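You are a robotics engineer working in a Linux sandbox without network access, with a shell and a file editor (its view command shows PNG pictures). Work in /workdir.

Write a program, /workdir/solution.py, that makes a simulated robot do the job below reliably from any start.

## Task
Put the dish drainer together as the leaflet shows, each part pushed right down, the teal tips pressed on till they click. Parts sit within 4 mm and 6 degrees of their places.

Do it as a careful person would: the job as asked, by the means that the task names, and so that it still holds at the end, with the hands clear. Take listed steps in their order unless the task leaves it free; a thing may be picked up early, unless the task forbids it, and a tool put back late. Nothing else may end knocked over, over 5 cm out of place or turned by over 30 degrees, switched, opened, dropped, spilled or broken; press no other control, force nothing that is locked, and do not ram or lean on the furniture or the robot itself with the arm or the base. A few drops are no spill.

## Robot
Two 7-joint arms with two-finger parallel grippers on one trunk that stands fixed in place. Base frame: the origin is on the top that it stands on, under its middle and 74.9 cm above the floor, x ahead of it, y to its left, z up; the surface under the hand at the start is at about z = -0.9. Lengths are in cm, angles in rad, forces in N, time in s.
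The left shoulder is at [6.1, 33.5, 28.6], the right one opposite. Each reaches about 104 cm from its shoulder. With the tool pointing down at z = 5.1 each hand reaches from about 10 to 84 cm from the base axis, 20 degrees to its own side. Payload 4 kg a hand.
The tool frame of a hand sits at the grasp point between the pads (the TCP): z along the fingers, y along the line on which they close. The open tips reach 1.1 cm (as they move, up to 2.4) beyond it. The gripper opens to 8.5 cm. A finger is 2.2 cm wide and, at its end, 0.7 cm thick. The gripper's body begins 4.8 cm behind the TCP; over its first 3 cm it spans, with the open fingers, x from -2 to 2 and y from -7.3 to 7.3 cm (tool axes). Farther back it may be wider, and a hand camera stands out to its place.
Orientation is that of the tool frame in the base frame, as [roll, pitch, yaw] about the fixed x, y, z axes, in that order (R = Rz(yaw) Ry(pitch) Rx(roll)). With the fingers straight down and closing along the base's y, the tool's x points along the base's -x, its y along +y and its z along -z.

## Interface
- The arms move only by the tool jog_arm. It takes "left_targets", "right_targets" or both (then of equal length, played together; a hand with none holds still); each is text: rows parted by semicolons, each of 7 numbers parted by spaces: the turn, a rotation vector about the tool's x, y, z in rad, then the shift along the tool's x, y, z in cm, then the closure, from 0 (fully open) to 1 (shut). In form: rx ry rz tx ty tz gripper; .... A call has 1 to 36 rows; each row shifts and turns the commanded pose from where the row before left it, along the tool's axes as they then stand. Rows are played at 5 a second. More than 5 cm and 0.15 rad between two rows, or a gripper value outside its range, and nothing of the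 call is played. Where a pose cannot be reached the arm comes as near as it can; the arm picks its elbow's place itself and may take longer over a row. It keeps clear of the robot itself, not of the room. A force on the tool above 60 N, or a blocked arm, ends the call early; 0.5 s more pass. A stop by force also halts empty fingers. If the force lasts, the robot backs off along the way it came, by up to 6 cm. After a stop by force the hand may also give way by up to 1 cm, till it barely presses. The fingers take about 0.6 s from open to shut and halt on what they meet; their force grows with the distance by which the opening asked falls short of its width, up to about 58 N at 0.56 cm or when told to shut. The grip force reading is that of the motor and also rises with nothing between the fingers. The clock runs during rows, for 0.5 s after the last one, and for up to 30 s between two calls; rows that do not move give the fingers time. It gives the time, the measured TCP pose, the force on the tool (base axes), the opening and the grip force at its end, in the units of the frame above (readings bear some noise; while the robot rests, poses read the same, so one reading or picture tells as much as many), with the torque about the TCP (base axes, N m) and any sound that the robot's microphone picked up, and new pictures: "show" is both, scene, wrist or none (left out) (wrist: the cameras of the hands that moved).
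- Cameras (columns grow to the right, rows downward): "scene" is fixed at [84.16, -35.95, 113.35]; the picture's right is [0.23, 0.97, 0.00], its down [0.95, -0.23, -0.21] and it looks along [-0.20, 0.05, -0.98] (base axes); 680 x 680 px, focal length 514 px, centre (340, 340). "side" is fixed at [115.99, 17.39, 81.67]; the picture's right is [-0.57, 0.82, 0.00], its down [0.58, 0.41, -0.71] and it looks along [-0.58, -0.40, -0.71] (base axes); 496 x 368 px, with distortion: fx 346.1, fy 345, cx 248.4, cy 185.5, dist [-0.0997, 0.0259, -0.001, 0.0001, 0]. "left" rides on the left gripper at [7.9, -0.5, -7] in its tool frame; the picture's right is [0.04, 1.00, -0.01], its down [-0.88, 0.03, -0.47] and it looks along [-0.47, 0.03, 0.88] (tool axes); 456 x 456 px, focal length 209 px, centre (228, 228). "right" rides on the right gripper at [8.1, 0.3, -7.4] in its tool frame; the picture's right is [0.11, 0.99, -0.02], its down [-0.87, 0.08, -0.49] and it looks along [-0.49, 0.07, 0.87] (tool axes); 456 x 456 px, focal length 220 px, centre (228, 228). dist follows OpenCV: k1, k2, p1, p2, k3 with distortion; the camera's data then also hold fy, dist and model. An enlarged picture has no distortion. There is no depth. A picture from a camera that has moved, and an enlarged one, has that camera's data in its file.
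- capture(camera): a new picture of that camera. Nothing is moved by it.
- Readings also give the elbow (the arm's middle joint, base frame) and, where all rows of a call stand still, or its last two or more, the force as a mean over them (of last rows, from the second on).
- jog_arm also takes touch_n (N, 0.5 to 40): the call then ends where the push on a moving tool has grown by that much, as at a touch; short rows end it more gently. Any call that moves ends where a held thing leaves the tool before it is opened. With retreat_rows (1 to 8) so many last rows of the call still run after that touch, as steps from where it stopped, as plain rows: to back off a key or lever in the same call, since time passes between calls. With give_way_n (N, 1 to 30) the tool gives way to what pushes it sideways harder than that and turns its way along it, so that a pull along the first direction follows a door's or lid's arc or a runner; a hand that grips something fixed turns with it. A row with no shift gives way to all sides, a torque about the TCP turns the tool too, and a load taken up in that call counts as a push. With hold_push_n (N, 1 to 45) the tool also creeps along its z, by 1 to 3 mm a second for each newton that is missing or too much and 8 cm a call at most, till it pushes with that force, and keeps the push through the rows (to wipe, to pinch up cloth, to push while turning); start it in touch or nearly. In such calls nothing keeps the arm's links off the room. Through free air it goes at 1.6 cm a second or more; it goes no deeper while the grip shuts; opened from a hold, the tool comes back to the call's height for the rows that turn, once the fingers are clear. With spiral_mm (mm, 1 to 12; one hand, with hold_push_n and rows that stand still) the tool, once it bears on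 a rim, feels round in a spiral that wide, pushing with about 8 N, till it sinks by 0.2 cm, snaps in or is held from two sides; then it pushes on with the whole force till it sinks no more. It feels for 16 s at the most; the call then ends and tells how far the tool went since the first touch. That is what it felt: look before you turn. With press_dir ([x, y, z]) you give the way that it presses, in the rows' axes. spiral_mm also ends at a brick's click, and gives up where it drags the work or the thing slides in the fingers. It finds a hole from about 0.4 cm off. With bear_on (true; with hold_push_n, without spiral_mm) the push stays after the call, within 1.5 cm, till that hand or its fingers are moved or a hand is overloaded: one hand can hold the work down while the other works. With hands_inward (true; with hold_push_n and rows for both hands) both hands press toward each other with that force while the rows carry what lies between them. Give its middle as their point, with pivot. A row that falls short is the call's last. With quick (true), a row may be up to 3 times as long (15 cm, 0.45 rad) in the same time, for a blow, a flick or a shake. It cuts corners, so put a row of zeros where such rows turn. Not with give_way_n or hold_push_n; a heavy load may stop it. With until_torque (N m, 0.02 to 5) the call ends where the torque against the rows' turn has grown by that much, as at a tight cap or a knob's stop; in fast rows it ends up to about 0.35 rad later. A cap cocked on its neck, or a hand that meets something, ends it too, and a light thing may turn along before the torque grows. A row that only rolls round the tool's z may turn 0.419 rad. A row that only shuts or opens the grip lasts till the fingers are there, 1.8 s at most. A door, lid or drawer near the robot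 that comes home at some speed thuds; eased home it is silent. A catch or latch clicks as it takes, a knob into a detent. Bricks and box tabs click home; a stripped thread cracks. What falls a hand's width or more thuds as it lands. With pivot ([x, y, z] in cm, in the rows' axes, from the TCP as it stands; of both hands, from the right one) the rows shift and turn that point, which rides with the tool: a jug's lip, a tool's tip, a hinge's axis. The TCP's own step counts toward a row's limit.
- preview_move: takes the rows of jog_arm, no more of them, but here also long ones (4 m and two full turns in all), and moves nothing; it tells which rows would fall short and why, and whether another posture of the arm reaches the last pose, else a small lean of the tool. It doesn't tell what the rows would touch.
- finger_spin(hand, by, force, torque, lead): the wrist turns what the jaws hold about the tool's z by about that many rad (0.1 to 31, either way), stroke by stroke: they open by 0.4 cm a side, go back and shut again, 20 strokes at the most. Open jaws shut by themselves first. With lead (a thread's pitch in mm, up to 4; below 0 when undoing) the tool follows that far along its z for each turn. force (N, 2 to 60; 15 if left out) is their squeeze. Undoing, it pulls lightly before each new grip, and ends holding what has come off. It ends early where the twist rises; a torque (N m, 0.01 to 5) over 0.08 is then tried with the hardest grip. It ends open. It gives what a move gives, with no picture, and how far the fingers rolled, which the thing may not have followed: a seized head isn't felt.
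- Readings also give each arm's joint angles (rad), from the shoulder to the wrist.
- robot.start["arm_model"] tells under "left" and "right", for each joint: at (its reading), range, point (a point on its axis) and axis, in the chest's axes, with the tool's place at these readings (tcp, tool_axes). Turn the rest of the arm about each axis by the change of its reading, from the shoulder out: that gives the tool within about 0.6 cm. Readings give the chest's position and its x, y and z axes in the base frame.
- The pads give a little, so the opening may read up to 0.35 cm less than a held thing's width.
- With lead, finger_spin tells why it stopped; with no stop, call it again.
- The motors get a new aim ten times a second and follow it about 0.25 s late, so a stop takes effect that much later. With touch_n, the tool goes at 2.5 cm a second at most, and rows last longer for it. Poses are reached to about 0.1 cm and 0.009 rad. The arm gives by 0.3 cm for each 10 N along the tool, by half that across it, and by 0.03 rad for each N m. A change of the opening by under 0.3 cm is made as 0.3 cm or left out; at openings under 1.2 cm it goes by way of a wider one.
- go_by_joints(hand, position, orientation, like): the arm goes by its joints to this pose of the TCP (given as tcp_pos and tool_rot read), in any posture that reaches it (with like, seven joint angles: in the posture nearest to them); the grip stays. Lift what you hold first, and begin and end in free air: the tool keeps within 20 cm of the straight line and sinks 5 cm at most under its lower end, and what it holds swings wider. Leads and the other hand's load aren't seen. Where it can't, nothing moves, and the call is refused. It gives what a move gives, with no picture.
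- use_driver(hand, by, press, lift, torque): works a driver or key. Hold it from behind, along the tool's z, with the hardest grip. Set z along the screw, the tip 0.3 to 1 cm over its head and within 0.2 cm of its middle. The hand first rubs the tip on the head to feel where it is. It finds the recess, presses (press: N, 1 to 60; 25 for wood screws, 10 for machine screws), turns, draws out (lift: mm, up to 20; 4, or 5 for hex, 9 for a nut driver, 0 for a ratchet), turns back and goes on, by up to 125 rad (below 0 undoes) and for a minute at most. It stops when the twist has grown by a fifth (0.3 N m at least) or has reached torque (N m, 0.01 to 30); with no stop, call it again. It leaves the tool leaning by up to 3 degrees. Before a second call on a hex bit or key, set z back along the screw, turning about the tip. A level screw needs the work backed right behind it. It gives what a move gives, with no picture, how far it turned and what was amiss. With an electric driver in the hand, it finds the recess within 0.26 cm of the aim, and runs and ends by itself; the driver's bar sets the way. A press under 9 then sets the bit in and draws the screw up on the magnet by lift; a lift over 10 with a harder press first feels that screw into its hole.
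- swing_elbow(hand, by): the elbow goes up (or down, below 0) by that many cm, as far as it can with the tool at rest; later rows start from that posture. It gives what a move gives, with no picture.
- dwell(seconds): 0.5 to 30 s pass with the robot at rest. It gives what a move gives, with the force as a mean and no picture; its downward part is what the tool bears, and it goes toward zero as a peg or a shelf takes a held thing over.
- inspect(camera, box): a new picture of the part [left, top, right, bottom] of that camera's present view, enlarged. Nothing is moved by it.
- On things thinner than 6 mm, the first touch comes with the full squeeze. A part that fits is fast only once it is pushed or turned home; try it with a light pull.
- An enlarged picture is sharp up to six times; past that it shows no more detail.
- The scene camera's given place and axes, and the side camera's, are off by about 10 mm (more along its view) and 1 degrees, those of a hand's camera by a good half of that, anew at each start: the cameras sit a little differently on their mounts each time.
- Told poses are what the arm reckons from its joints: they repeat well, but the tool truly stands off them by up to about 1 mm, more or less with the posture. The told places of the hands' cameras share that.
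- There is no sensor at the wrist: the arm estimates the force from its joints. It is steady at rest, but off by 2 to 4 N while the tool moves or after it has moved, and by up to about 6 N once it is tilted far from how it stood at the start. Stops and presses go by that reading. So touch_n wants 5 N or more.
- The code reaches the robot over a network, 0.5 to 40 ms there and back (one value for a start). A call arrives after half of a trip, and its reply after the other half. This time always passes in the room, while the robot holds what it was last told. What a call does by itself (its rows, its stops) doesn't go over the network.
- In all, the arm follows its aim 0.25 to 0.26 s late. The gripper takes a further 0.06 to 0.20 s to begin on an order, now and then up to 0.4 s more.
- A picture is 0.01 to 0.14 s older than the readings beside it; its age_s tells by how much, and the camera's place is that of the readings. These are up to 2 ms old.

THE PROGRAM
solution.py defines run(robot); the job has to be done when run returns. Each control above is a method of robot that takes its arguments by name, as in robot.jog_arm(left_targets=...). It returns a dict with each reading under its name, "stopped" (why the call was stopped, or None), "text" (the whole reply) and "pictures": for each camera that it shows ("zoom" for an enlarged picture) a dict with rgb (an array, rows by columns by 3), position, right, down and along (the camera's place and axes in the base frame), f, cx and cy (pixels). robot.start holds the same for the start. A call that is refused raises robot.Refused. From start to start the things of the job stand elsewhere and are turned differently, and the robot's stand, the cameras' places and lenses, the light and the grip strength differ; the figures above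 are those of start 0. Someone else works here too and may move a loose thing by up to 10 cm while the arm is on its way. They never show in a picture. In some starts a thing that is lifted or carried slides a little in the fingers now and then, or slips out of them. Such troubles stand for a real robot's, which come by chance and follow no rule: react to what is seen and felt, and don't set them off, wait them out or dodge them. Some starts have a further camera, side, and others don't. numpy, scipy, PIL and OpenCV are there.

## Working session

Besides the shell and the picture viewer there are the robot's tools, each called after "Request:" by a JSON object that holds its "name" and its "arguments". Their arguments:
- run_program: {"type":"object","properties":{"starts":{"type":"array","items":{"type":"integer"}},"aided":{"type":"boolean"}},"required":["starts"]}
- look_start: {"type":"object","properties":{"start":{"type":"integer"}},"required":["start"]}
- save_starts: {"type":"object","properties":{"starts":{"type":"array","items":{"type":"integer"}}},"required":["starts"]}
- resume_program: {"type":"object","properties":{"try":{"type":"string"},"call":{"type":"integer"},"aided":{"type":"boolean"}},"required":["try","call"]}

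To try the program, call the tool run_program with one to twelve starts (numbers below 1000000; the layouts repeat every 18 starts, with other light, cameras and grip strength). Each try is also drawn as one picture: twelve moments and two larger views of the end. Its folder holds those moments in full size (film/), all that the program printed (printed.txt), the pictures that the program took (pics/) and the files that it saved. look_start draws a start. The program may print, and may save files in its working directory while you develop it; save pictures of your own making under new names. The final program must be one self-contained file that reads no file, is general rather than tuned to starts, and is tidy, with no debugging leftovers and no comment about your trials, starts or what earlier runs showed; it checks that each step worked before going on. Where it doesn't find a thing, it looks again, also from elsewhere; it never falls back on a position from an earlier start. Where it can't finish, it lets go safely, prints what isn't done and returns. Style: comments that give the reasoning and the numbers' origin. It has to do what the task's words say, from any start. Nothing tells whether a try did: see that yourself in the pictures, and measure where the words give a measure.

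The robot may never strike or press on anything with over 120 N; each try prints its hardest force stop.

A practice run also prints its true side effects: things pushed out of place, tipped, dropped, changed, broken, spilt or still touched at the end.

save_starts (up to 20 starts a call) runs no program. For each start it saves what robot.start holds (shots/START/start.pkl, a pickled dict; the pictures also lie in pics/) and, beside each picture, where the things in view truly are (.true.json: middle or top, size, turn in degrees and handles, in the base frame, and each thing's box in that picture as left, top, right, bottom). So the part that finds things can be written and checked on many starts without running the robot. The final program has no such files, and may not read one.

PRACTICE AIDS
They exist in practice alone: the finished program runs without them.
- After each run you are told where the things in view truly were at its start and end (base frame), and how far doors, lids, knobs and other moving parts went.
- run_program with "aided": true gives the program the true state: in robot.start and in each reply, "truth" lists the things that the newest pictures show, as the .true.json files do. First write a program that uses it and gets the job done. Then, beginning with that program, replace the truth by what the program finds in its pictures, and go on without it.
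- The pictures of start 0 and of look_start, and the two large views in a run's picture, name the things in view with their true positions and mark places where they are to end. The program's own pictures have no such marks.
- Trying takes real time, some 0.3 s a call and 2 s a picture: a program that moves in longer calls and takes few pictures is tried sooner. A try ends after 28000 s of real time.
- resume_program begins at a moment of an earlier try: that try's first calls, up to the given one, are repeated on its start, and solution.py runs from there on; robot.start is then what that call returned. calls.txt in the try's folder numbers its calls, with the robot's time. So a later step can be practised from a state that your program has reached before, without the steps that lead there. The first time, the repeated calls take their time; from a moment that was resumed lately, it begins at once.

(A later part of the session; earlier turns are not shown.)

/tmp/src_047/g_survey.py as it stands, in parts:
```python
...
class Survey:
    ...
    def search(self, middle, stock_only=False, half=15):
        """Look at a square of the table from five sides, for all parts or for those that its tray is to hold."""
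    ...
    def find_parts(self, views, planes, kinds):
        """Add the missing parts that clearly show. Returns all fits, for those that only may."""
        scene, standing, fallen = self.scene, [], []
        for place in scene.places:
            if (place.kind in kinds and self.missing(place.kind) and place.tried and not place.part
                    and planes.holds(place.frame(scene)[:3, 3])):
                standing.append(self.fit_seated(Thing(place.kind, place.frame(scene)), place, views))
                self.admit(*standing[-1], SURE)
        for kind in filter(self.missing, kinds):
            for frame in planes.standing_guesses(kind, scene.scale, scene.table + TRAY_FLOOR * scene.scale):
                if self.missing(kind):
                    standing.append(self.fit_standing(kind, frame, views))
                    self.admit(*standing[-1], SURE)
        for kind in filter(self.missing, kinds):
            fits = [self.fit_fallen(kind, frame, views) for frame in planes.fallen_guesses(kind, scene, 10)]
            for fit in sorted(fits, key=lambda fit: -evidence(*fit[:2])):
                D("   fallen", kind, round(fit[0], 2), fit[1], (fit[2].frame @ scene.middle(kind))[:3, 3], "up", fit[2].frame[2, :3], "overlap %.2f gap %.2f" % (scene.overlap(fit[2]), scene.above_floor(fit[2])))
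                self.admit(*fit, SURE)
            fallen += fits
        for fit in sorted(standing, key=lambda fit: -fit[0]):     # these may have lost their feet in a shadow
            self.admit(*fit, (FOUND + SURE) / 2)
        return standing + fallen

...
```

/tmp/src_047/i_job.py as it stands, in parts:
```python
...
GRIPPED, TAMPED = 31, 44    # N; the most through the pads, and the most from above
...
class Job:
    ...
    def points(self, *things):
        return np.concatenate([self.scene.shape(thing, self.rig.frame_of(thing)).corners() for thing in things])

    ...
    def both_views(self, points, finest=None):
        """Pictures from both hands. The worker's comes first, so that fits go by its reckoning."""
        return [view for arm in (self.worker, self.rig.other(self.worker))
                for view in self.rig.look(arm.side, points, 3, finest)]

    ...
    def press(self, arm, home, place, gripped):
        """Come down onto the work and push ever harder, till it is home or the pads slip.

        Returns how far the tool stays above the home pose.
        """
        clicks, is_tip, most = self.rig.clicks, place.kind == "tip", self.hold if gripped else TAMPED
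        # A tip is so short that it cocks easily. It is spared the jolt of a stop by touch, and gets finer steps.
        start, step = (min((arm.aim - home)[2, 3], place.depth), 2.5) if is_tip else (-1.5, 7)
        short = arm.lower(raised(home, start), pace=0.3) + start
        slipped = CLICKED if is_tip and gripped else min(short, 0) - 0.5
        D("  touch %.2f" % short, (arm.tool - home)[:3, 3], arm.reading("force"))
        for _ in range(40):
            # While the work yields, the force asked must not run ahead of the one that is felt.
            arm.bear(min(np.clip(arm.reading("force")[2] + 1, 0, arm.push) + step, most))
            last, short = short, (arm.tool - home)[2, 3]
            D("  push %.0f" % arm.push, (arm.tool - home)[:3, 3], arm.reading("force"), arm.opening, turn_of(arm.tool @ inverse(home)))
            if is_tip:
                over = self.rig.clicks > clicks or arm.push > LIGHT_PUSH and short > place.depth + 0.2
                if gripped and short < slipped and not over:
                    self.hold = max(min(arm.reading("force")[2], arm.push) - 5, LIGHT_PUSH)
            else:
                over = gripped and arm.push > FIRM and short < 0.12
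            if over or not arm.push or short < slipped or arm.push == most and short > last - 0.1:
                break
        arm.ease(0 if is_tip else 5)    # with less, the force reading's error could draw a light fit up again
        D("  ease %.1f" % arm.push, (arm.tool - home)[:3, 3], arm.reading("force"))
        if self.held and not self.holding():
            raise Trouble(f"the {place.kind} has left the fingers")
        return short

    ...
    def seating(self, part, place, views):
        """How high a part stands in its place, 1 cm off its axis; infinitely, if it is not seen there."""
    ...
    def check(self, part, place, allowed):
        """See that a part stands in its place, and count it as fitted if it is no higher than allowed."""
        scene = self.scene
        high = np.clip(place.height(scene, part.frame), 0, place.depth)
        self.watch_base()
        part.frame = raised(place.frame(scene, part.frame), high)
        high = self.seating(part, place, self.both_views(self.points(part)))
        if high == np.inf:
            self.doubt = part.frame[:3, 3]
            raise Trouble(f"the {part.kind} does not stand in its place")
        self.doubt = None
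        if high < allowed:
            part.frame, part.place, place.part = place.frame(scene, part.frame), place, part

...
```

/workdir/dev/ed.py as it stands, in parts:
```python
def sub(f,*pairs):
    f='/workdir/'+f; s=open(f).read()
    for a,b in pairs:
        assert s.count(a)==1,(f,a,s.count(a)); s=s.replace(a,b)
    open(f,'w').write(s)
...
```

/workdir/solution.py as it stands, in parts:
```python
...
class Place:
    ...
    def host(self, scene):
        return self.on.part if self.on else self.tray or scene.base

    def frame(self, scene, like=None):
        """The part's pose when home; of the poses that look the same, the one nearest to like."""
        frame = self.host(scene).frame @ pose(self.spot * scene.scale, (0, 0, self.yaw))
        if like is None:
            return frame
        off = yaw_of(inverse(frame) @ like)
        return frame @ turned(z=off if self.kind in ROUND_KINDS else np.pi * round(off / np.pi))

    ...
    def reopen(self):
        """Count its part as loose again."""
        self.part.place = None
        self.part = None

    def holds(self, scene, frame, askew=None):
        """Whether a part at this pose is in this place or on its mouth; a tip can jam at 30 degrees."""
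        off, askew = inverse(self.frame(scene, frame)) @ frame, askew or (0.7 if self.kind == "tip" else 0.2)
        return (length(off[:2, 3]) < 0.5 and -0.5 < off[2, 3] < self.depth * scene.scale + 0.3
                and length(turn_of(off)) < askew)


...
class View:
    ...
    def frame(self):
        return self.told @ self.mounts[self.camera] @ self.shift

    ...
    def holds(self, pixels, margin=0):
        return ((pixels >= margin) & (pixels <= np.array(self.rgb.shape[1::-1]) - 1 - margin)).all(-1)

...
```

```bash
cd /workdir; cat src/f_robot.py
```

```text
# --------------------------------------------------------------------------
# The robot: arms, paths and cameras.
# --------------------------------------------------------------------------

WIDE = 8.5              # the gripper's full opening
UPPER_ARM, FOREARM, WRIST_TO_TCP = 42.1, 31.4, 30.95    # from the arm model
ARM_FOLD, ARM_REACH = 27.0, 71.0    # shoulder to wrist, 2.5 cm short of what the elbow allows
JOINT_STIFFNESS = np.array([970.0] * 4 + [420.0] * 3)   # N m / rad, from how the tool gives under a push
AXIAL_GIVE = 0.03       # cm / N along the tool, as stated for the robot
TOUCH = 9.0             # N; the force reading is off by up to 4 N either way in motion
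ROW_SHIFT, ROW_TURN, ROWS_A_CALL = 4.5, 0.14, 36    # a little under jog_arm's limits


class Trouble(Exception):
    """A step did not go as planned."""


class OutOfReach(Trouble):
    """An arm fell short of a pose in its present posture."""


def pointing_down(place, yaw, lean=0.0, roll=0.0):
    """A tool pose with the camera toward yaw; lean swings the finger tips to the camera's side."""
    return pose(place, (0, 0, yaw)) @ turned(x=np.pi) @ turned(y=lean) @ turned(x=roll)


def upright(tool, height):
    return pointing_down((*tool[:2, 3], height), yaw_of(tool))


class Arm:
    """One arm: what it can reach, and its moves, given as poses in the base frame."""

    def __init__(self, rig, side, model, chest):
        self.rig, self.side = rig, side
        self.zero, self.limits = np.array(model["at"]), np.array(model["range"])
        self.points = apply(chest, model["point"])
        self.axes = unit(np.array(model["axis"]) @ chest[:3, :3].T)
        self.zero_tool = chest @ pose(model["tcp"], Rotation.from_matrix(np.array(model["tool_axes"]).T).as_matrix())
        self.shoulder = np.append(self.points[0, :2], self.points[1, 2])
        self.asked_opening, self.push = min(self.opening, WIDE), 0.0
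        # Rows add to the commanded pose, which is not told. It is kept here as the running
        # mean of the readings, each of which scatters round it by some 0.4 mm.
        self.aim, self.readings_in_aim = self.tool, 1

    def reading(self, name):
        return self.rig.state[f"{self.side}_{name}"]

    @property
    def tool(self):
        return pose(self.reading("tcp_pos"), Rotation.from_euler("xyz", self.reading("tool_rot")).as_matrix())

    @property
    def joints(self):
        return np.array(self.reading("joint angles"))

    @property
    def opening(self):
        return self.reading("gripper_width")

    # ---- Kinematics

    def chain(self, joints):
        """The tool's pose and each joint's point and axis at these angles."""
        frame, points, axes = np.eye(4), [], []
        for point, axis, change in zip(self.points, self.axes, joints - self.zero):
            points.append(apply(frame, point))
            axes.append(frame[:3, :3] @ axis)
            turn = cv2.Rodrigues(axis * change)[0]
            frame = frame @ pose(point - turn @ point, turn)
        return frame @ self.zero_tool, np.array(points), np.array(axes)

    def slope(self, joints):
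        """The tool's pose, and how it shifts (m) and turns for each radian of each joint."""
        tool, points, axes = self.chain(joints)
        return tool, np.r_[np.cross(axes, tool[:3, 3] - points).T / 100, axes.T]

    def bearing(self, place):
        return np.arctan2(*(np.asarray(place)[1::-1] - self.shoulder[1::-1]))

    def twist(self, tool):
        """The camera's yaw off straight outward; the last joint is about mid-range at 0."""
        return wrap(yaw_of(tool) - self.bearing(tool[:3, 3]))

    def stretch(self, tool):
        return length(apply(tool, [0, 0, -WRIST_TO_TCP]) - self.shoulder)

    def reaches(self, tool):
        """Whether no joint is near its end, and the upper arm rises enough to pass over a leaflet."""
        if abs(self.twist(tool)) > 2.6 or length((self.within_reach(tool) - tool)[:3, 3]) > 0.15:
            return False
        joints = self.upright_posture(tool)
        return joints[1] < 1.2 and (abs(joints[4:]) < self.limits[4:, 1] - 0.15).all()

    def within_reach(self, tool):
        """The pose, shifted level toward or away from the shoulder if the arm needs that."""
        *level, height = apply(tool, [0, 0, -WRIST_TO_TCP]) - self.shoulder
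        nearest, farthest = np.sqrt(np.maximum(np.square([ARM_FOLD, ARM_REACH]) - height ** 2, 24 ** 2))
        level, outward = np.array(level), unit(tool[:2, 3] - self.shoulder[:2])
        shift = outward * max(nearest - level @ outward, 0) - unit(level) * max(length(level) - farthest, 0)
        return pose((*shift, 0)) @ tool

    def upright_posture(self, tool):
        """The joint angles for a pose, with the elbow straight up and the forearm least rolled."""
        wrist = apply(tool, [0, 0, -WRIST_TO_TCP])
        span, bearing, links = self.stretch(tool), self.bearing(wrist), np.array([UPPER_ARM, FOREARM])
        corners = np.arccos(np.clip((links ** 2 + span ** 2 - links[::-1] ** 2) / (2 * links * span), -1, 1))
        upper, fore = np.arccos((wrist - self.shoulder)[2] / span) + corners * [-1, 1]      # from the vertical
        hand = turned(y=-fore) @ turned(z=-bearing) @ tool
        roll = wrap(2 * np.arctan2(hand[1, 2], hand[0, 2])) / 2
        hand, sense = turned(z=-roll) @ hand, np.sign(self.axes[0, 2])     # the arms are mirror images
        return np.array([sense * bearing, upper, 0, fore - upper, -sense * roll,
                         np.arctan2(hand[0, 2], hand[2, 2]), sense * np.arctan2(hand[1, 0], -hand[1, 1])])

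    def sag(self, joints):
        """How much higher the elbow could stand with the hand where it is."""
        shoulder, elbow, wrist = self.chain(joints)[1][[1, 3, 5]]
        line = unit(wrist - shoulder)
        spoke = elbow - shoulder - (elbow - shoulder) @ line * line
        return length(spoke) * length(line[:2]) - spoke[2]

    def postures(self, path, joints=None):
        """The joint angles along a path; like the controller, by the least joint motion."""
        joints, out = self.joints if joints is None else joints, []
        for goal in path:
            for _ in range(3):
                tool, slope = self.slope(joints)
                miss = np.r_[(goal[:3, 3] - tool[:3, 3]) / 100, turn_of(goal @ inverse(tool))]
                joints = joints + slope.T @ np.linalg.solve(slope @ slope.T + 1e-5 * np.eye(6), miss)
            out.append(joints)
        return np.array(out)

    def skeleton(self, joints):
        """Points along the arm, from the shoulder to the finger tips and out to the camera."""
        tool, points, _ = self.chain(joints)
        corners = [points[1], points[3], points[5], tool[:3, 3], apply(tool, [7, 0, -10])]
        return np.concatenate([np.linspace(a, b, 7) for a, b in zip(corners, corners[1:])])

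    def path(self, goals, start=None, pace=ROW_SHIFT):
        """Poses one row apart through the goals. Yaw turns the way round that the last joint allows."""
        poses, here = [], self.aim if start is None else start
        for goal in goals:
            spin = (self.twist(goal) + self.bearing(goal[:3, 3])) - (self.twist(here) + self.bearing(here[:3, 3]))
            if abs(wrap(spin)) < 0.2:
                spin = wrap(spin)
            rest = turn_of(inverse(here) @ turned(z=-spin) @ goal)
            shift = goal[:3, 3] - here[:3, 3]
            count = int(np.ceil(max(length(shift) / pace, (abs(spin) + length(rest)) / ROW_TURN, 1e-6)))
            poses += [pose(here[:3, 3] + share * shift, (turned(z=share * spin) @ here @ turned(*share * rest))[:3, :3])
                      for share in np.arange(1, count + 1) / count]
            here = goal
        return poses

    # ---- Motion

    def play(self, poses, **options):
        """Command the poses, one a row. Returns why that was stopped, or None."""
        steps = [inverse(a) @ b for a, b in zip([self.aim] + poses, poses)]
        rows = [" ".join(f"{v:.5f}" for v in (*turn_of(step), *step[:3, 3], 1 - self.asked_opening / WIDE))
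                for step in steps]
        self.aim = poses[-1]
        for first in range(0, len(rows), ROWS_A_CALL):
            targets = {f"{self.side}_targets": "; ".join(rows[first:first + ROWS_A_CALL])}
            stopped = self.rig.call("jog_arm", **targets, **options)["stopped"]
            if stopped:
                self.aim, self.readings_in_aim = self.tool, 0
                return stopped
        return None

    def move(self, *goals, opening=None, pace=ROW_SHIFT, rest=0):
        """Go through free air by the goals, then rest for some rows."""
        if opening is not None:
            self.asked_opening = float(np.clip(opening, 0, WIDE))
        poses = self.path(goals or [self.aim], pace=pace)
        poses += poses[-1:] * rest
        while poses:
            # Left to itself the elbow drifts sideways and down on long turns, so these are broken to raise it.
            sags = map(self.sag, self.postures(poses))
            count = next((i for i, sag in enumerate(sags) if i > 5 and sag > 7), len(poses))
            stopped, poses = self.play(poses[:count]), poses[count:]
            miss = inverse(self.aim) @ self.tool
            self.readings_in_aim = 1 if length(miss[:3, 3]) > 0.25 else min(self.readings_in_aim + 1, 6)
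            self.aim = self.aim @ pose(miss[:3, 3] / self.readings_in_aim, turn_of(miss) / self.readings_in_aim)
            if stopped:
                raise Trouble(f"the {self.side} arm {stopped}")
            if length(miss[:3, 3]) > 1.5 or length(turn_of(miss)) > 0.06:
                self.aim, self.readings_in_aim = self.tool, 1
                raise OutOfReach(f"the {self.side} arm did not reach its goal")
            if count > 5 and self.sag(self.joints) > 4:
                D("  SWING", self.side, "%.1f" % self.sag(self.joints), self.joints)
                self.rig.call("swing_elbow", hand=self.side, by=self.sag(self.joints))
                D("  swung", "%.1f" % self.sag(self.joints), self.joints, (self.tool - self.aim)[:3, 3])

    def settle(self, goal):
        """After a stop the commanded pose is unknown: read it off, then go to the goal from there."""
        for _ in range(0 if self.readings_in_aim else 2):
            self.move(goal)

    def lower(self, goal, way=UP, pace=0.5):
        """Come down a line to a goal or to a touch. Returns by how much the tool stays short.

        Friction in the joints can pass for a touch, so only a second stop at the same spot counts.
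        """
        short = np.inf
        while stopped := self.play(self.path([goal], pace=pace), touch_n=TOUCH):
            if "blocked" in stopped:
                raise Trouble(f"the {self.side} arm {stopped}")
            last, short = short, (self.tool - goal)[:3, 3] @ way
            self.aim = pose(short * way) @ goal     # a stop leaves the commanded pose on its line
            if short > last - 0.15 or short < 0.1:
                return min(short, last)
        return (self.tool - goal)[:3, 3] @ way

    def bear(self, force):
        """Push straight down with a force for about a second.

        The joints give like springs, so a plain push would also shove the work sideways by a
        third of the force. The aim is shifted and turned by just what they will give.
        """
        tool, slope = self.slope(self.joints)
        shift, turn = (slope @ (slope[2] / JOINT_STIFFNESS)).reshape(2, 3)
        shift = (100 * shift + AXIAL_GIVE * tool[2, 2] * tool[:3, 2]) * [1, 1, 0]
        # The push closes about half of its gap in each row, and the rows keep step with it.
        changes = (self.push - force) * np.array([0.4, 0.7, 0.9, 1, 1])
        poses = [pose(self.aim[:3, 3] + by * shift, (turned(*by * turn) @ self.aim)[:3, :3]) for by in changes]
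        stopped = self.play(poses, hold_push_n=max(force, 1), press_dir=(-self.aim[2, :3]).tolist())
        self.push = 0 if stopped else force
        self.aim, self.readings_in_aim = raised(self.aim, self.tool[2, 3] - self.aim[2, 3]), 0

    def ease(self, keep):
        """Take the push off but for some newtons, so that nothing springs away when it is let go."""
        for _ in range(2):
            if self.push > keep or self.reading("force")[2] > keep + 2.5:
                self.bear(keep)
        self.push = 0
        if not keep:
            self.move(raised(self.aim, 0.1))    # the last newton, which the controller has to keep

    def travel(self, goal, height, **settings):
        """Go up to a height if below it, across with the hand upright, and down to the goal."""
        over = [self.within_reach(upright(end, height)) for end in (self.aim, goal) if end[2, 3] < height - 0.5]
        try:
            self.move(*over, goal, rest=1, **settings)
        except OutOfReach:      # a joint has wound up; going by the joints may sink by 5 cm
            if self.aim[2, 3] < height - 0.5:
                self.unwind(self.within_reach(upright(self.aim, height + 5)))
            self.unwind(self.within_reach(upright(goal, max(height + 5, goal[2, 3]))))
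            self.move(goal, rest=1)

    def grip(self, opening):
        self.asked_opening = float(np.clip(opening, 0, WIDE))
        self.play([self.aim] * 2)

    def unwind(self, tool):
        """Go to a pose by the joints, ending with the elbow up and the wrist untwisted."""
        reply = self.rig.call("go_by_joints", hand=self.side, position=tool[:3, 3].tolist(),
                              orientation=Rotation.from_matrix(tool[:3, :3]).as_euler("xyz").tolist(),
                              like=self.upright_posture(tool).tolist())
        self.aim, self.readings_in_aim = self.tool, 1
        if reply["stopped"]:
            raise Trouble(f"the {self.side} arm stopped: {reply['stopped']}")

    # ---- Looking

    def looking_at(self, target, eye, yaw):
        """The tool pose that puts the camera at eye and has the target clear of the fingers."""
        bracket = self.rig.scene.brackets[self.side]
        way = apply(turned(z=-yaw), unit(np.asarray(target) - eye))
        # The camera itself looks 0.5 rad toward the fingers; the free part of its picture is
        # centred 0.2 rad short of that. Sideways its wide angle covers half of the slant.
        lean = np.clip(np.arctan2(way[0], -way[2]) + 0.3, -0.55, 0.75)
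        tool = pointing_down((0, 0, 0), yaw, lean, 0.5 * np.arcsin(way[1]))
        return pose(eye - apply(tool, bracket[:3, 3])) @ tool


class Rig:
    """The robot with its latest readings."""

    def __init__(self, robot, scene):
        self.robot, self.scene, self.state = robot, scene, dict(robot.start)
        chest = pose(self.state["chest position"])
        self.arms = {side: Arm(self, side, robot.start["arm_model"][side], chest) for side in ("left", "right")}
        self.lenses = {side: View(robot.start["pictures"][side], side, scene.mounts, None, None) for side in self.arms}
        self.last_views = {}
        self.clicks = 0     # how many the microphone has picked up
        for side, arm in self.arms.items():
            scene.brackets[side] = inverse(arm.tool) @ self.lenses[side].told

    def other(self, arm):
        return self.arms["left" if arm.side == "right" else "right"]

    def nearest(self, point):
        """Both arms, the one nearer to a point first."""
        return sorted(self.arms.values(), key=lambda arm: length(point - arm.shoulder))

    def frame_of(self, thing):
        return self.arms[thing.hand].tool @ thing.frame if thing.hand else thing.frame

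    def call(self, name, **arguments):
        """Use one of the robot's controls, and note what it reports."""
        try:
            reply = getattr(self.robot, name)(**arguments)
        except self.robot.Refused as refusal:
            raise Trouble(f"{name} was refused: {refusal}") from refusal
        self.state.update(reply)
        self.clicks += any(sound in str(reply.get("heard")) for sound in ("snap", "click"))
        return reply

    def shape(self):
        """Both arms as they stand, a millimetre stouter, to tell what they hide."""
        shapes = []
        for side, arm in self.arms.items():
            _, points, _ = arm.chain(arm.joints)
            shapes += [self.scene.hand(side, arm.opening).at(arm.tool),
                       Shape.of([rod(points[a], points[b], 6, ROUGH) for a, b in ((1, 3), (3, 5))])]
        whole = Shape.joined(shapes)
        whole.half = whole.half + 0.1
        return whole

    def lens(self, camera):
        """The camera's whole field as it now stands."""
        self.lenses[camera].told = self.arms[camera].tool @ self.scene.brackets[camera]
        return self.lenses[camera]

    def sees(self, camera, point):
        """Whether a point is well within a camera's field, with no part of the robot close before it."""
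        lens = self.lens(camera)
        ring = point + 6 * np.array([[0, 0, 0], [1, 0, 0], [-1, 0, 0], [0, 1, 0], [0, -1, 0], [0, 0, 2]])
        own_hand = self.scene.hand(camera, self.arms[camera].opening).at(self.arms[camera].tool)
        hidden = own_hand.cast(lens.eye, unit(ring - lens.eye))[0] >= 0
        return bool(lens.holds(lens.project(ring), 10).all() and not hidden.any())

    def look(self, camera, points=None, margin=1.0, finest=None):
        """Enlarged views that hold the points (or the whole field).

        With finest, the part is split into tiles till a pixel spans no more than that many cm.
        """
        lens = self.lens(camera)
        size = np.array(lens.rgb.shape[1::-1], float)
        low, high, depth = np.zeros(2), size, 50.0
        if points is not None:
            depths = apply(inverse(lens.frame), points)[:, 2]
            if depths.min() < 1:
                return []
            pixels, depth = lens.project(points), np.median(depths)
            low = np.maximum(pixels.min(0) - margin * lens.f / depth, 0)
            high = np.minimum(pixels.max(0) + margin * lens.f / depth, size)
            if (high - low).min() < 4:
                return []
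        side = min((high - low).max(), size.min())
        if finest:
            side /= np.ceil(side * depth / lens.f / size.min() / finest)
        counts = np.ceil((high - low) / side - 0.01).astype(int)
        side = np.clip(side * 1.04, size.max() / 6, size.min())     # sharp up to six times
        views, tools, robot = [], {name: arm.tool for name, arm in self.arms.items()}, self.shape()
        for tile in np.ndindex(*counts):
            corner = np.clip(low + (high - low) * (np.array(tile) + 0.5) / counts - side / 2, 0, size - side)
            reply = self.call("inspect", camera=camera, box=[int(v) for v in (*corner, *corner + side)])
            views.append(View(reply["pictures"]["zoom"], camera, self.scene.mounts, tools, robot))
        last = self.last_views.get(camera)
        for view in views:
            view.station = camera, self.state["t"]
            if last and abs(view.told - last.told).max() < 0.05:    # the arm has not moved, nor has its error
                view.shift = last.shift
            self.last_views[camera] = view
        return views
```

```bash
cd /workdir; cat > dev/t24.py <<'E'
import sys,glob,re
kind=sys.argv[2]
for r in sorted(glob.glob('/workdir/runs/'+sys.argv[1])):
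    try: L=open(r+'/dev.txt').read().split('\n')
    except: continue
    cur=None; outs=[]
    for l in L:
        m=re.search(r'=== PLAN (\d+) (.*?) (left|right)',l)
        if m:
            cur=[] if kind in m.group(2) else None
            if cur is not None: outs.append(cur)
            continue
        if cur is None: continue
        m=re.search(r'  touch (-?[\d.]+)',l)
        if m: cur.append('T'+m.group(1))
        m=re.search(r'push (\d+) \[\s*(\S+)\s+(\S+)\s+([-\d.]+)',l)
        if m: cur.append('%s:%.2f'%(m.group(1),float(m.group(4))))
        for k in ('RETRY','TAMP','TROUBLE'):
            if k in l: cur.append(k)
    hard=[o for o in outs if o and o[0][0]=='T' and o[0]!='TROUBLE' and o[0]!='TAMP' and float(o[0][1:])>0.45]
    for o in hard[:int(sys.argv[3])]: print(r.split('/')[-1][1:].replace('_start','/'),len(hard),' '.join(o[:14]).replace(':0.',':.'))
E
python3 dev/t24.py '04[0-7]*' hoop 1 | cut -c1-130; echo; python3 dev/t24.py '04[0-7]*' holder 1 | cut -c1-130; echo;  python3 dev/t24.py '04[0-7]*' peg 1 | cut -c1-130
```

```text
42/64 1 T0.79 7:.80 14:.42 21:.04
42/65 1 T1.24 7:.93 14:.13 15:-0.02 22:-0.04
42/68 3 T0.84 7:.84 14:.60 17:-0.01 21:-0.04
43/70 6 T1.04 7:.91 13:.77 18:.19 19:.04 26:.01
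43/72 1 T0.89 7:.80 14:.14 17:.03 24:-0.01
43/73 5 T0.69 7:.70 14:.07 17:.06 24:.03
44/76 6 T0.66 7:.65 14:.20 19:-0.02 26:-0.04
44/77 6 T1.13 7:1.09 14:1.06 21:.88 28:.10 TAMP T0.05 7:.04 14:.03 21:.02 28:.01 35:.01 42:-0.04 44:-0.07
44/79 3 T0.62 7:.49 14:.23 19:-0.03 26:-0.04
44/81 4 T0.96 7:.85 12:.80 19:.23 23:.02
47/79 4 T0.66 7:.61 14:.28 16:.02 23:.00
47/83 6 T1.24 7:1.14 12:.85 17:.62 24:.03 TAMP T0.08 7:.07 14:.05 21:.03 28:.03 35:.02 42:-0.05 44:-0.08
47/84 5 T0.93 7:.78 14:.47 17:.13 22:.00
47/88 2 T0.73 7:.33 14:.04 20:.01
47/89 3 T0.93 7:.86 13:.61 17:.08 20:.01

43/72 1 T1.05 7:.07 7:-0.04 13:-0.06 20:-0.07

42/59 4 T1.58 7:1.54 14:1.46 21:1.28 28:1.10 31:1.03 TAMP T1.01 7:1.00 14:1.00 21:1.00 28:.95 35:.31 38:-0.01
42/60 4 T1.49 7:1.48 14:1.38 20:1.18 28:.95 31:.59 31:.15
42/65 1 T1.70 7:1.20 12:.33 13:.08 20:.07
42/67 4 T1.35 7:1.35 14:1.31 21:1.12 28:.85 31:.19 TAMP T0.34 7:.34 14:.33 21:.32 28:.07 34:.07 42:.06
43/70 4 T0.84 7:.84 14:.58 20:.01 27:.01
44/78 3 T0.59 7:.49 14:.05 18:.05 26:.05
44/81 4 T1.40 7:1.40 14:1.28 21:1.07 28:.58 31:-0.02
44/82 4 T1.35 7:1.34 14:1.26 20:.69 25:.06
47/79 1 T0.74 7:.73 14:.44 19:.02 26:.02
47/85 4 T1.41 7:1.40 14:1.25 21:.91 27:-0.03
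47/87 4 T1.37 7:1.36 14:1.31 21:.93 26:.05
47/89 4 T1.15 7:1.14 14:.94 19:.09 22:.09
47/90 2 T1.66 7:1.36 13:.55 13:.02 20:.02 26:.02
47/91 4 T1.25 7:1.25 14:1.20 20:.59 23:.03
```

```bash
cd /workdir; grep -n "\.host(\|\.on\b\|\.place\b" src/*.py | cut -c1-190; cat dev/ed.py; awk '/PLAN 7 divider/{f=1} /PLAN 8/{f=0} f' runs/042_start64/dev.txt | grep -v jog_arm | cut -c1-140 | head -40
```

```text
src/b_models.py:133:        self.place = None   # the Place it sits in, once it is fitted
src/b_models.py:140:        self.kind, self.spot, self.yaw, self.depth, self.on, self.tray = kind, np.array(spot), yaw, depth, on, tray
src/b_models.py:144:        return self.on.part if self.on else self.tray or scene.base
src/b_models.py:148:        frame = self.host(scene).frame @ pose(self.spot * scene.scale, (0, 0, self.yaw))
src/b_models.py:159:        self.part.place = None
src/c_views.py:102:        self.place, self.tangent, self.out = place[keep], tangent[keep], out[keep]
src/c_views.py:107:        return len(self.place)
src/c_views.py:111:        return np.c_[self.out @ frame[:3, :3], np.cross(self.place - frame[:3, 3], self.out) @ frame[:3, :3]]
src/c_views.py:116:        at = view.project(self.place)
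src/c_views.py:117:        along = unit(view.project(self.place + 0.01 * self.tangent) - at)
src/c_views.py:118:        across = (view.project(self.place + 0.01 * self.out) - at) / 0.01
src/d_scene.py:43:        return [part for part in self.all(*kinds or KIT) if not part.place and not part.hand]
src/d_scene.py:79:            if part.place and thing in self.all("base") and part not in staying:
src/d_scene.py:163:                weight = (clear / (1 + (miss / (0.3 * reach + 0.5 * view.pixel_at(edges.place))) ** 2)
src/d_scene.py:174:                    slope[:, column["scale"].start] = ((edges.place - frame[:3, 3]) * edges.out).sum(1)
src/d_scene.py:219:                shown = (clear > 0.4) & (abs(miss) < max(0.1, 0.8 * view.pixel_at(edges.place)))
src/e_search.py:80:        points = np.c_[edges.place[:, :2], edges.place[:, 2].round(1)]
src/g_survey.py:292:        if place.on:
src/g_survey.py:293:            place.on.part.frame = place.on.frame(scene, place.on.part.frame)
src/g_survey.py:294:        around = {place.host(scene): leeway(0.03, 0.02, 0.008, 0.02), scene.base: leeway(0.3, 0.05, 1e-4, 0.01)}
src/i_job.py:48:                    stand.part.place = None
src/i_job.py:56:                self.attempt(place.on if place.on and not place.on.part else place)
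src/i_job.py:88:                if place.on:    # the fault may lie with the part that it goes onto
src/i_job.py:89:                    place.on.reopen()
src/i_job.py:137:            covered = part.kind == "peg" and any(other.on is place and other.part for other in self.places)
src/i_job.py:360:        scene, part, host = self.scene, self.held.part, place.host(self.scene)
src/i_job.py:498:            part.frame, part.place, place.part = place.frame(scene, part.frame), place, part
def sub(f,*pairs):
    f='/workdir/'+f; s=open(f).read()
    for a,b in pairs:
        assert s.count(a)==1,(f,a,s.count(a)); s=s.replace(a,b)
    open(f,'w').write(s)
def between(f,a,b,new):
    f='/workdir/'+f; s=open(f).read(); assert s.count(a)==1,(a,s.count(a)); i=s.index(a); j=s.index(b,i+len(a)) if b else len(s)
    open(f,'w').write(s[:i]+new+s[j:])
 481.7 #379 === PLAN 7 divider left cost 0.5 at [66.855 32.776  0.119] lean 0.05 0.00 open 2.0 [0.    0.    1.039]
 481.7 #379   lookout 1 [ 55.829 -18.361  32.   ]
 488.6 #382 pre-grasp 0.91 158 [ 0.028  0.014 -0.002] [-0.     0.001 -0.001]
 490.6 #386 pre-grasp 0.9 151 [ 0.019  0.031 -0.001] [-0.001  0.001  0.001]
 495.1 #389 gripped 0.38 of 0.41 [-0.9, -0.5, 4.0] [-0.014  0.031 -0.007]
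 497.8 #391 TROUBLE the left arm stopped in row 5 (left hand): the held thing left the tool; the commanded pose is now the measured one
 498.7 #392   DROPPED at [67.62 32.81 22.62]
 518.4 #418 SEARCH [67.308, 32.829] 183 20
 518.4 #418   confirm divider 0.92 367 [66.978 32.706  0.092] up [-0.    -0.08   0.997]
 518.4 #418   missing {}
 518.4 #418 === PLAN 7 divider left cost 0.5 at [66.978 32.706  0.092] lean 0.08 0.00 open 2.0 [0.    0.    1.039]
 527.2 #419   lookout 1 [ 55.829 -18.361  32.   ]
 534.6 #422 pre-grasp 0.98 133 [0.023 0.007 0.002] [-0.    -0.     0.001]
 536.5 #425 pre-grasp 0.97 130 [0.013 0.017 0.001] [-0.    -0.001  0.   ]
 541.0 #428 gripped 0.38 of 0.41 [-1.3, -2.3, 1.2] [-0.007 -0.016 -0.08 ]
 550.3 #435   sight 2 0.38 holder 0.99/428 base 0.89/233 divider 0.96/199 [0.   0.01 0.62] [-0.     0.008 -0.005]
 553.1 #438   sight 2 0.38 holder 0.98/490 base 0.89/267 divider 0.91/222 [-0.01 -0.01 -0.  ] [0.004 0.005 0.002]
 557.9 #441   touch 8.21 [-0.074  0.007  8.207] [-1.5, -0.4, 2.2]
 559.4 #442   push 7 [-0.074 -0.023  8.187] [-0.4, -0.8, 6.3] 0.38 [-0.001 -0.004 -0.006]
 560.9 #443   push 14 [-0.094 -0.003  8.177] [0.9, -1.6, 13.2] 0.38 [-0.001  0.    -0.006]
 562.5 #444   push 21 [-0.044 -0.023  8.087] [0.4, -1.3, 20.3] 0.38 [-0.002  0.001 -0.006]
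 564.0 #445   push 28 [-0.104 -0.033  7.877] [0.7, -1.7, 27.3] 0.38 [-0.001 -0.004 -0.006]
 565.5 #446   push 31 [-0.104 -0.033  7.817] [0.3, -1.8, 31.4] 0.38 [-0.004  0.001 -0.006]
 567.7 #448   ease 0.0 [-0.104 -0.003  8.077] [-1.6, 0.3, 0.9]
 567.7 #448   RETRY
 569.3 #452   sight 2 0.38 holder 0.57/487 base 0.88/263 divider 0.84/215 [0.03 0.01 0.04] [-0.002  0.003 -0.003]
 571.7 #455   sight 2 0.38 holder 0.71/492 base 0.90/254 divider 0.83/205 [ 0.04 -0.    0.  ] [-0.009  0.     0.   ]
 576.9 #458   touch 7.20 [-0.064 -0.089  7.201] [0.3, 1.0, 2.6]
 578.4 #459   push 7 [-0.084  0.011  7.211] [-0.7, -1.7, 6.6] 0.38 [-0.001 -0.004 -0.   ]
 580.1 #460   push 14 [-0.074  0.001  7.201] [-1.0, -1.8, 11.7] 0.38 [ 0.001 -0.001 -0.   ]
 581.6 #461   push 20 [-0.084 -0.029  7.171] [-1.1, -1.4, 19.8] 0.38 [ 0.    -0.003 -0.001]
 583.1 #462   push 27 [-0.034 -0.039  7.161] [-2.0, -2.7, 27.1] 0.38 [-0.    -0.001 -0.002]
 584.7 #463   push 31 [-0.104  0.031  7.081] [-0.6, -3.2, 30.3] 0.38 [-0.005 -0.004 -0.   ]
 586.9 #465   ease 0.0 [-0.034  0.011  7.171] [-1.7, -1.5, 0.3]
 591.5 #473   CHECK 0.81 0 [-0.124 -0.113  7.328] tilt 0.047 divider base [49.134 -2.996 -0.488]
 591.5 #473 === TAMP 7 divider left
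 596.7 #478   CHECK 0.86 0 [-0.191 -0.152  7.379] tilt 0.037 divider base [49.095 -2.954 -0.466]
 596.7 #478 === STRAIGHTEN 0.036743593929099906
 607.6 #483   touch 7.34 [ 0.022 -0.089  7.34 ] [1.3, -0.3, 0.8]
 609.2 #484   push 7 [ 0.002 -0.059  7.34 ] [-0.9, -0.4, 6.8] 0.38 [-0.    -0.     0.003]
```

```bash
cd /workdir; cat src/h_plan.py | sed -n 1,120p; cat dev/resume.py
```

```text
# --------------------------------------------------------------------------
# Planning: how to hold the parts, and from where to watch.
# --------------------------------------------------------------------------

LET_GO = 0.4    # by how much the fingers open to let go; the hoops leave room for little more
APPROACH = 2.2  # how far the hand comes and goes along its fingers; farther off it moves straight down or up
PAD = 1.1       # half a finger's width
AWKWARD = 10.5  # the cost above which a plan is a last resort; parts that stand cost 0 to 8

# tool is in the part's frame; contact is the pinched point in the tool frame; the width may be off by slack.
Grasp = collections.namedtuple("Grasp", "cost tool contact width slack", defaults=[0.25])
# pick is the tool's pose in the part's frame, put its pose in the goal's frame; a detour's goal is a free spot.
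Plan = collections.namedtuple("Plan", "cost part arm grasp opening pick put goal detour", defaults=[False])

# Points that roughly enclose the wrist, the camera and the fingers, in the tool frame.
FINGER_TIPS = np.array([*itertools.product((-PAD, PAD), (-2, 2), (2.4,))])
HAND_CLOUD = np.array([*itertools.product((-4, 4), (-4, 4), range(-35, -6, 7)),
                       *itertools.product((9.5,), (-2, 2), (-7, -13)),
                       (0, -7.3, -4), (0, 7.3, -4), (0, -5, 1.1), (0, 5, 1.1), *FINGER_TIPS])


def has_fallen(frame):
    return tilt_of(frame) > 0.3


def before(tool, above=2.3):
    """The pose from which the hand comes to a grasp; by default that of its last look."""
    return raised(tool @ pose((0, 0, -APPROACH)), above)


def pinches(kind):
    """Where a part is pinched, and where else once it has fallen: point, yaw of the hand, width, cost."""
    top, across = HEIGHT[kind], np.pi / 2
    if "hoop" in kind:      # by the bar, or by a leg
        return ([((x, 0, top - WIRE), 0, 2 * WIRE, 0.4 * abs(x)) for x in (0, -0.8, 0.8, -1.6, 1.6)],
                [((x, 0, top - 2.5 - down), yaw, 2 * WIRE, 1 + 0.4 * down) for x in (-HOOP_SPAN, HOOP_SPAN)
                 for yaw in (0, across) for down in np.arange(0, top - 3, 1.2)])
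    if kind == "holder":    # right across, or by an end wall
        return ([((0, y, 7.3), across, 5.6, 0.3 * abs(y)) for y in (0, -1.5, 1.5, -3, 3)]
                + [((0, y, 7.3), 0, 0.28, 3) for y in (-4.36, 4.36)],
                [((0, y, z), across, 5.6, 1) for y in (-3, 0, 3) for z in (1.3, 4.25)]
                + [((x, y, 7.7), 0, 0.28, 3) for x in (-1, 0, 1) for y in (-4.36, 4.36)])
    if kind == "divider":   # by the faces of its tab, or by its edges or other faces
        return ([((0, 0, 9.7), 0, 0.4, 0)],
                [((0, 0, 9.8), across, 2.74, 0.5)] + [((0, 0, z), across, 4.9, 1) for z in (1.5, 4, 6.5)]
                + [((x, 0, z), 0, 0.4, 1) for x, z in ((0, 1), (-1.5, 4), (1.5, 4))])
    if kind == "peg":
        return [((0, 0, 7.4), 0, 1.2, 0)], [((0, 0, z), 0, 1.2, 0.3 * (7.4 - z)) for z in np.arange(7.4, 0, -1.3)]
    return [((0, 0, 0.9), 0, 1.7, 0)], [((0, 0, 0.7), 0, 1.7, 0)]


# How far the finger tips go past the pinched point; the deeper, the more a part can slide and still be held.
DEPTHS = {"low hoop": (1.7, 1.0, 0.5), "tall hoop": (1.7, 1.0, 0.5), "holder": (1.5, 0.4),
          "divider": (1.4, 0.5), "peg": (1.3, 0.6), "tip": (0.6, 0.3, 0.1)}
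LYING_HEIGHT = {"low hoop": WIRE, "tall hoop": WIRE, "holder": 0.9, "divider": 0.2, "peg": 0.6, "tip": 0.85}


def grasps(kind, scale, fallen):
    """All ways to hold a part, from every side."""
    usual, other = pinches(kind)
    # Each pinch with: where on the pad (aside, deep), and a roll; a round bar can be taken aslant.
    holds = [(*pinch, 0, depth, 0.4 * rank, roll) for pinch in usual for rank, depth in enumerate(DEPTHS[kind])
             for roll in (np.arange(-2 - 6 * fallen, 3 + 6 * fallen) * 0.15 if "hoop" in kind else [0])]
    if fallen:
        # The floor lets the finger tips only just past a lying part, and a leaning pad only with its corner.
        low = max(LYING_HEIGHT[kind] * scale - 0.2, 0)
        inset = low / np.sqrt(2)
        spots = [(0, 1.2, 0), (0, low, 0.5), (PAD - inset, inset, 1), (inset - PAD, inset, 1)]
        if kind in ROUND_KINDS:     # these roll into corners, where the fingers have to stay over the rims
            spots += [(aside, low / 3, 2 + abs(aside)) for aside in (0, -0.45, 0.45, -0.85, 0.85)]
        rolls = (0, np.pi / 2) if kind == "tip" else (0,)   # a tip is as long as wide, and can be taken by its ends
        holds += [(*pinch, *spot, roll) for pinch in other for spot in spots for roll in rolls]
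    found = []
    for point, yaw, width, cost, aside, depth, risk, roll in holds:
        contact = np.array([aside, 0, finger_reach(width * scale) - depth])
        for lean in np.arange(-20, 20) * np.pi / 20:
            if abs(lean) < (0.1 if roll == np.pi / 2 else np.inf if fallen else 0.8):
                tool = pointing_down(np.array(point) * scale, yaw, roll=roll) @ turned(y=lean) @ pose(-contact)
                found.append(Grasp(cost + risk, tool, contact, width * scale))
    return found


def slant(tools):
    """A cost for leaning the hand, and more for tipping the line on which it closes."""
    lean, roll = np.arccos(np.clip(-tools[..., 2, 2], -1, 1)), np.arcsin(np.clip(tools[..., 2, 1], -1, 1))
    return lean + 1.5 * lean ** 2 + abs(roll)


class Room:
    """What is in a hand's way round a part that is, or is to be, at some pose."""

    def __init__(self, scene, part, frame):
        self.scene, self.foot = scene, scene.shape(part, frame).corners()[:, 2].min()
        others = scene.besides(part)
        flats = [thing for thing in others if thing.kind in FLAT_KINDS]
        self.ground, self.low = Shape.joined([scene.shape(thing) for thing in flats]), scene.balls(flats, 0.8)
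        # The hand comes from above, so it cannot get under a bar.
        bars = scene.balls([thing for thing in others if "hoop" in thing.kind], 0.8)
        curtains = np.concatenate([bars - [0, 0, drop, 0] for drop in (2, 4, 6)])
        self.parts = np.r_[scene.balls([thing for thing in others if thing not in flats], 0.8),
                           curtains[curtains[:, 2] > scene.table + 3]]
        self.clutter = np.reshape(sum(scene.clutter.values(), []), (-1, 4))
        # Whether the part would catch on another on its way up.
        own = scene.shape(part, frame).skin(0.8)[:, None]
        self.covered = ((length((self.parts - own)[..., :2]) < (self.parts + own)[..., 3] - 0.3)
                        & ((self.parts - own)[..., 2] > 0.3)).any()
        count = 24 if part.kind in ROUND_KINDS else 2
        self.twins = np.array([frame @ turned(z=2 * np.pi * i / count) for i in range(count)])

    def tools(self, grasp):
        """The poses for a grasp in which the hand leans by 57 degrees at most, with the fingers over the table."""
        tools = self.twins @ grasp.tool
        lowest = tools[:, 2, 3] - abs(tools[:, 2, :3]) @ [PAD, grasp.width / 2 + 1, finger_reach(grasp.width)]
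        return tools[(tools[:, 2, 2] < -0.54) & (lowest > self.scene.table)]

    def crowding(self, hand, tool, wanted):
        """A cost for how near the hand comes to other parts (wanted cm is ample) and to the ground."""
        def gap(balls):
# resume.py RUN:CALL ... [extra.py] -> builds solution.py that can go on from any of these moments
from off import *
import zlib,base64,subprocess
S=[]; extra=''
for a in sys.argv[1:]:
    if a.endswith('.py'): extra+=open(a).read(); continue
    name,c=a.split(':'); r=Run(name); c=int(c); st=load(r.start)
    st['pictures']={k:dict(p,rgb=np.zeros_like(p['rgb'])) for k,p in st['pictures'].items() if k in('left','right')}
    m=next(m for m in r.meta if m['call']>c)
    S.append(dict(key=r.calls[c-1][2].get('left_tcp_pos') or next(x[2]['left_tcp_pos'] for x in r.calls[c-1::-1] if 'left_tcp_pos' in x[2]),start=st,mounts=m['mounts'],scale=m['scale'],things=m['things'],
        last=next(x[2] for x in r.calls[c-1::-1] if 'left_tcp_pos' in x[2])))
open('/tmp/main.py','w').write('''
import zlib,base64,pickle
_S=pickle.loads(zlib.decompress(base64.b64decode(%r)))
class _Proxy:
    def __init__(s,r,start): s.r,s.start=r,start
    def __getattr__(s,n): return getattr(s.r,n)
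def run(robot):
    now=robot.dwell(seconds=0.5)
    s=min(_S,key=lambda s:length(np.array(s['key'])-now['left_tcp_pos']))
    job=Job(_Proxy(robot,s['start'])); rig,sc=job.rig,job.scene; rig.state.update(now)
    for arm in rig.arms.values(): arm.aim=arm.tool; arm.asked_opening=min(arm.opening,WIDE)
    sc.mounts.update(s['mounts']); sc.scale=s['scale']; sc.things=[Thing(k,f) for k,f,h,p in s['things']]
    for pl in sc.places:
        if pl.on and not pl.on.part: continue
        for t,m in zip(sc.things,s['things']):
            if m[3] and t.kind==pl.kind and length((t.frame-pl.frame(sc))[:3,3])<1: t.place,pl.part=pl,t
    job.survey.begin=lambda: None; next(p for p in sc.places if not p.part).tried=True
    try: job.assemble()
    except Trouble as trouble: print(f"Giving up, as {trouble}.")
    finally: job.finish()
'''%base64.b64encode(zlib.compress(pickle.dumps(S)))+extra)
subprocess.run(['bash','/workdir/dev/build.sh','/tmp/main.py'])
```

```bash
cd /workdir; awk '/PLAN 7 divider/{f=1} /PLAN 8/{f=0} f' runs/042_start64/dev.txt | grep -v jog_arm | cut -c1-100 | tail -n +41 | head -40; sed -n 70,90p src/d_scene.py
```

```text
 610.7 #485   push 14 [-0.018 -0.039  7.33 ] [0.4, -2.7, 12.8] 0.38 [0.    0.002 0.003]
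 612.2 #486   push 21 [-0.048 -0.069  7.33 ] [-0.1, -2.4, 20.2] 0.38 [0.    0.    0.001]
 613.7 #487   push 28 [-0.048 -0.089  7.32 ] [-0.7, -1.0, 28.3] 0.38 [ 0.002 -0.002  0.001]
 615.2 #488   push 31 [-0.058 -0.069  7.3  ] [-0.3, -0.7, 31.2] 0.38 [0.002 0.    0.001]
 617.5 #490   ease 0.0 [ 0.032 -0.029  7.48 ] [-1.0, -0.5, -0.6]
 626.2 #495   touch 7.59 [-0.025 -0.014  7.587] [-0.3, -3.0, 1.4]
 627.7 #496   push 7 [-0.105 -0.004  7.577] [-1.6, -3.0, 8.4] 0.0 [ 0.     0.001 -0.003]
 629.3 #497   push 14 [-0.095 -0.004  7.577] [-0.1, -2.8, 14.5] 0.0 [-0.004 -0.004 -0.002]
 630.8 #498   push 21 [-0.125 -0.004  7.567] [0.3, -1.7, 20.2] 0.0 [-0.002 -0.006 -0.002]
 632.3 #499   push 28 [-0.065 -0.054  7.537] [0.2, -2.0, 29.1] 0.0 [-0.005 -0.002 -0.003]
 633.8 #500   push 35 [-0.155 -0.024  7.037] [1.9, -1.7, 31.4] 0.0 [-0.006  0.    -0.006]
 635.3 #501   push 39 [-0.175 -0.024  6.067] [0.6, -1.9, 30.6] 0.0 [-0.004  0.003 -0.004]
 636.8 #502   push 39 [-0.215 -0.014  5.167] [1.4, -2.0, 33.1] 0.0 [-0.006  0.003 -0.004]
 638.4 #503   push 41 [-0.175 -0.084  4.127] [0.4, -4.7, 32.9] 0.0 [-0.007  0.001 -0.004]
 639.9 #504   push 41 [-0.175 -0.154  2.997] [-0.3, -4.6, 29.9] 0.0 [-0.006  0.003 -0.004]
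 641.4 #505   push 38 [-0.115 -0.194  2.127] [-0.4, -4.3, 31.1] 0.0 [-0.006  0.003 -0.006]
 642.9 #506   push 39 [-0.135 -0.234  1.177] [0.1, -4.0, 32.5] 0.0 [-0.003  0.003 -0.006]
 644.4 #507   push 40 [-0.175 -0.234  0.097] [1.2, -7.1, 33.1] 0.0 [-0.006  0.001 -0.006]
 645.9 #508   push 41 [-0.155 -0.244  0.067] [-0.7, -5.7, 40.3] 0.0 [-0.006  0.001 -0.006]
 647.4 #509   push 44 [-0.155 -0.254  0.057] [-0.3, -4.7, 43.6] 0.0 [-0.006 -0.002 -0.006]
 649.7 #511   ease 0.0 [ 0.005 -0.044  0.337] [-0.3, -1.1, 0.9]
 652.9 #517   CHECK 0.77 0 [ 0.005 -0.032  0.029] tilt 0.012 divider base [49.096 -2.97  -0.457]
        It is propped up between the robot and the base, 42 cm wide, and leans back by 30 degrees
        to a height of 26 cm. The bounds leave it 8 cm of play to either side.
        """
        back, aside = (self.base.frame[:2, 3] - points[:, :2]).T
        return self.table + np.minimum(np.minimum(1.75 * (back - 9), 26), 6 * (34 - abs(aside)))

    def put(self, thing, frame, staying=()):
        """Give a thing a new pose; the base takes its fitted parts along."""
        for part in self.things:
            if part.place and thing in self.all("base") and part not in staying:
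                part.frame = frame @ inverse(thing.frame) @ part.frame
        thing.frame = pose(frame[:3, 3], turn_of(frame))     # or rounding errors would compound from fit to fit

    def balls(self, things, step):
        return np.concatenate([np.zeros((0, 4))] + [self.shape(thing).skin(step) for thing in things])

    def overlap(self, thing):
        """The share of a thing that would lie within other things; but a tip may have a peg in it."""
        others = Shape.joined([self.shape(t) for t in self.besides(thing) if (thing.kind, t.kind) != ("tip", "peg")])
        balls = self.balls([thing], 1.0)
        return np.mean(others.distance(balls[:, :3]) < np.maximum(0.3 * balls[:, 3], balls[:, 3] - 0.3))
```

Request:
{"name": "save_starts", "arguments": {"starts": [86,88]}}

```text
shots/86: start.pkl, pics/000_scene.true.json, pics/000_right.true.json, pics/000_left.true.json, pics/000_side.true.json
shots/88: start.pkl, pics/000_scene.true.json, pics/000_right.true.json, pics/000_left.true.json, pics/000_side.true.json
```

```bash
cd /workdir; for k in hoop holder peg divider; do echo == $k; python3 dev/t24.py '0[2-4]*' $k 6 | grep RETRY | cut -c1-150; done; echo; python3 dev/t24.py '0[2-4]*' peg 1 | grep "31:" | cut -c1-130; python3 dev/t24.py '0[2-4]*' hoop 1 | grep "31:" | cut -c1-130;  python3 dev/t24.py '0[2-4]*' holder 1 | cut -c1-130
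```

```text
== hoop
== holder
23/37 1 T0.98 12:.97 20:.91 26:.90 31:.85 RETRY T-0.03 12:-0.04 20:-0.05
== peg
== divider
33/58 1 T8.01 7:8.01 14:7.97 21:7.76 28:7.74 31:7.72 RETRY T7.29 7:7.27 13:7.25 20:7.17 26:6.71 29:5.75 29:5.10
42/64 1 T8.21 7:8.19 14:8.18 21:8.09 28:7.88 31:7.82 RETRY T7.20 7:7.21 14:7.20 20:7.17 27:7.16 31:7.08 TAMP
44/79 1 T6.87 7:6.87 14:6.86 21:6.86 28:6.86 31:6.86 RETRY T7.46 7:7.48 14:7.46 21:7.45 28:7.44 31:7.43 RETRY
47/86 1 T7.48 7:7.48 14:7.47 21:7.34 28:7.23 31:7.13 RETRY T7.64 7:7.64 14:7.65 21:7.50 28:7.19 31:7.18 RETRY
47/88 1 T7.31 7:7.32 14:7.32 20:7.12 27:7.02 31:7.00 RETRY T7.17 7:7.16 14:7.15 21:7.15 28:7.15 31:7.14 RETRY

23/40 4 T1.61 12:1.47 20:1.26 26:.98 26:.67 26:.50 31:-0.01 31:-0.01
42/59 4 T1.58 7:1.54 14:1.46 21:1.28 28:1.10 31:1.03 TAMP T1.01 7:1.00 14:1.00 21:1.00 28:.95 35:.31 38:-0.01
42/60 4 T1.49 7:1.48 14:1.38 20:1.18 28:.95 31:.59 31:.15
42/67 4 T1.35 7:1.35 14:1.31 21:1.12 28:.85 31:.19 TAMP T0.34 7:.34 14:.33 21:.32 28:.07 34:.07 42:.06
44/81 4 T1.40 7:1.40 14:1.28 21:1.07 28:.58 31:-0.02
23/37 6 T1.20 12:.99 20:.97 26:.40 26:.27 TAMP T0.09 12:.08 20:.07 26:.05 31:.04 37:.04 44:.03
23/37 1 T0.98 12:.97 20:.91 26:.90 31:.85 RETRY T-0.03 12:-0.04 20:-0.05
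23/41 1 T1.05 12:-0.08 12:-0.09 20:-0.09
43/72 1 T1.05 7:.07 7:-0.04 13:-0.06 20:-0.07
```

```bash
cd /workdir/dev; python3 - <<'E'
from ed import *
sub('src/i_job.py',
('''        clicks, is_tip, most = self.rig.clicks, place.kind == "tip", self.hold if gripped else TAMPED
''','''        clicks, is_tip = self.rig.clicks, place.kind == "tip"
        # The divider needs its whole push before it is in far enough to be let go; its flat faces hold well.
        most = self.hold if gripped and place.kind != "divider" else TAMPED
'''),
('''        high = self.seating(part, place, self.both_views(self.points(part)))
        if high == np.inf:
            self.doubt = part.frame[:3, 3]
''','''        high = self.seating(part, place, self.both_views(self.points(part)))
        if high == np.inf:
            self.doubt, host = part.frame[:3, 3], place.host(scene)
            if host.kind == "holder" and self.seating(host, place.on, self.both_views(self.points(host))) > 0.35:
                place.on.reopen()   # its own fit is light, and gives way first
'''))
sub('src/g_survey.py',
('''                    and planes.holds(place.frame(scene)[:3, 3])):
''','''                    and place.host(scene) and planes.holds(place.frame(scene)[:3, 3])):
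'''))
E
grep -n "PLAN 7" ../runs/047_start8[68]/dev.txt | cut -c1-80; python3 resume.py 047_start86:364 047_start88:369; tail -3 ../solution.py
```

```text
../runs/047_start86/dev.txt:155: 477.7 #364 === PLAN 7 divider left cost 0.3 at 
../runs/047_start88/dev.txt:170: 498.3 #369 === PLAN 7 divider left cost 0.4 at 
_over=Job.look_over
Job.look_over=lambda self: _over(self) if all(p.part for p in self.places) else None
DROP_P={'low hoop':.15,'tall hoop':.15}
```

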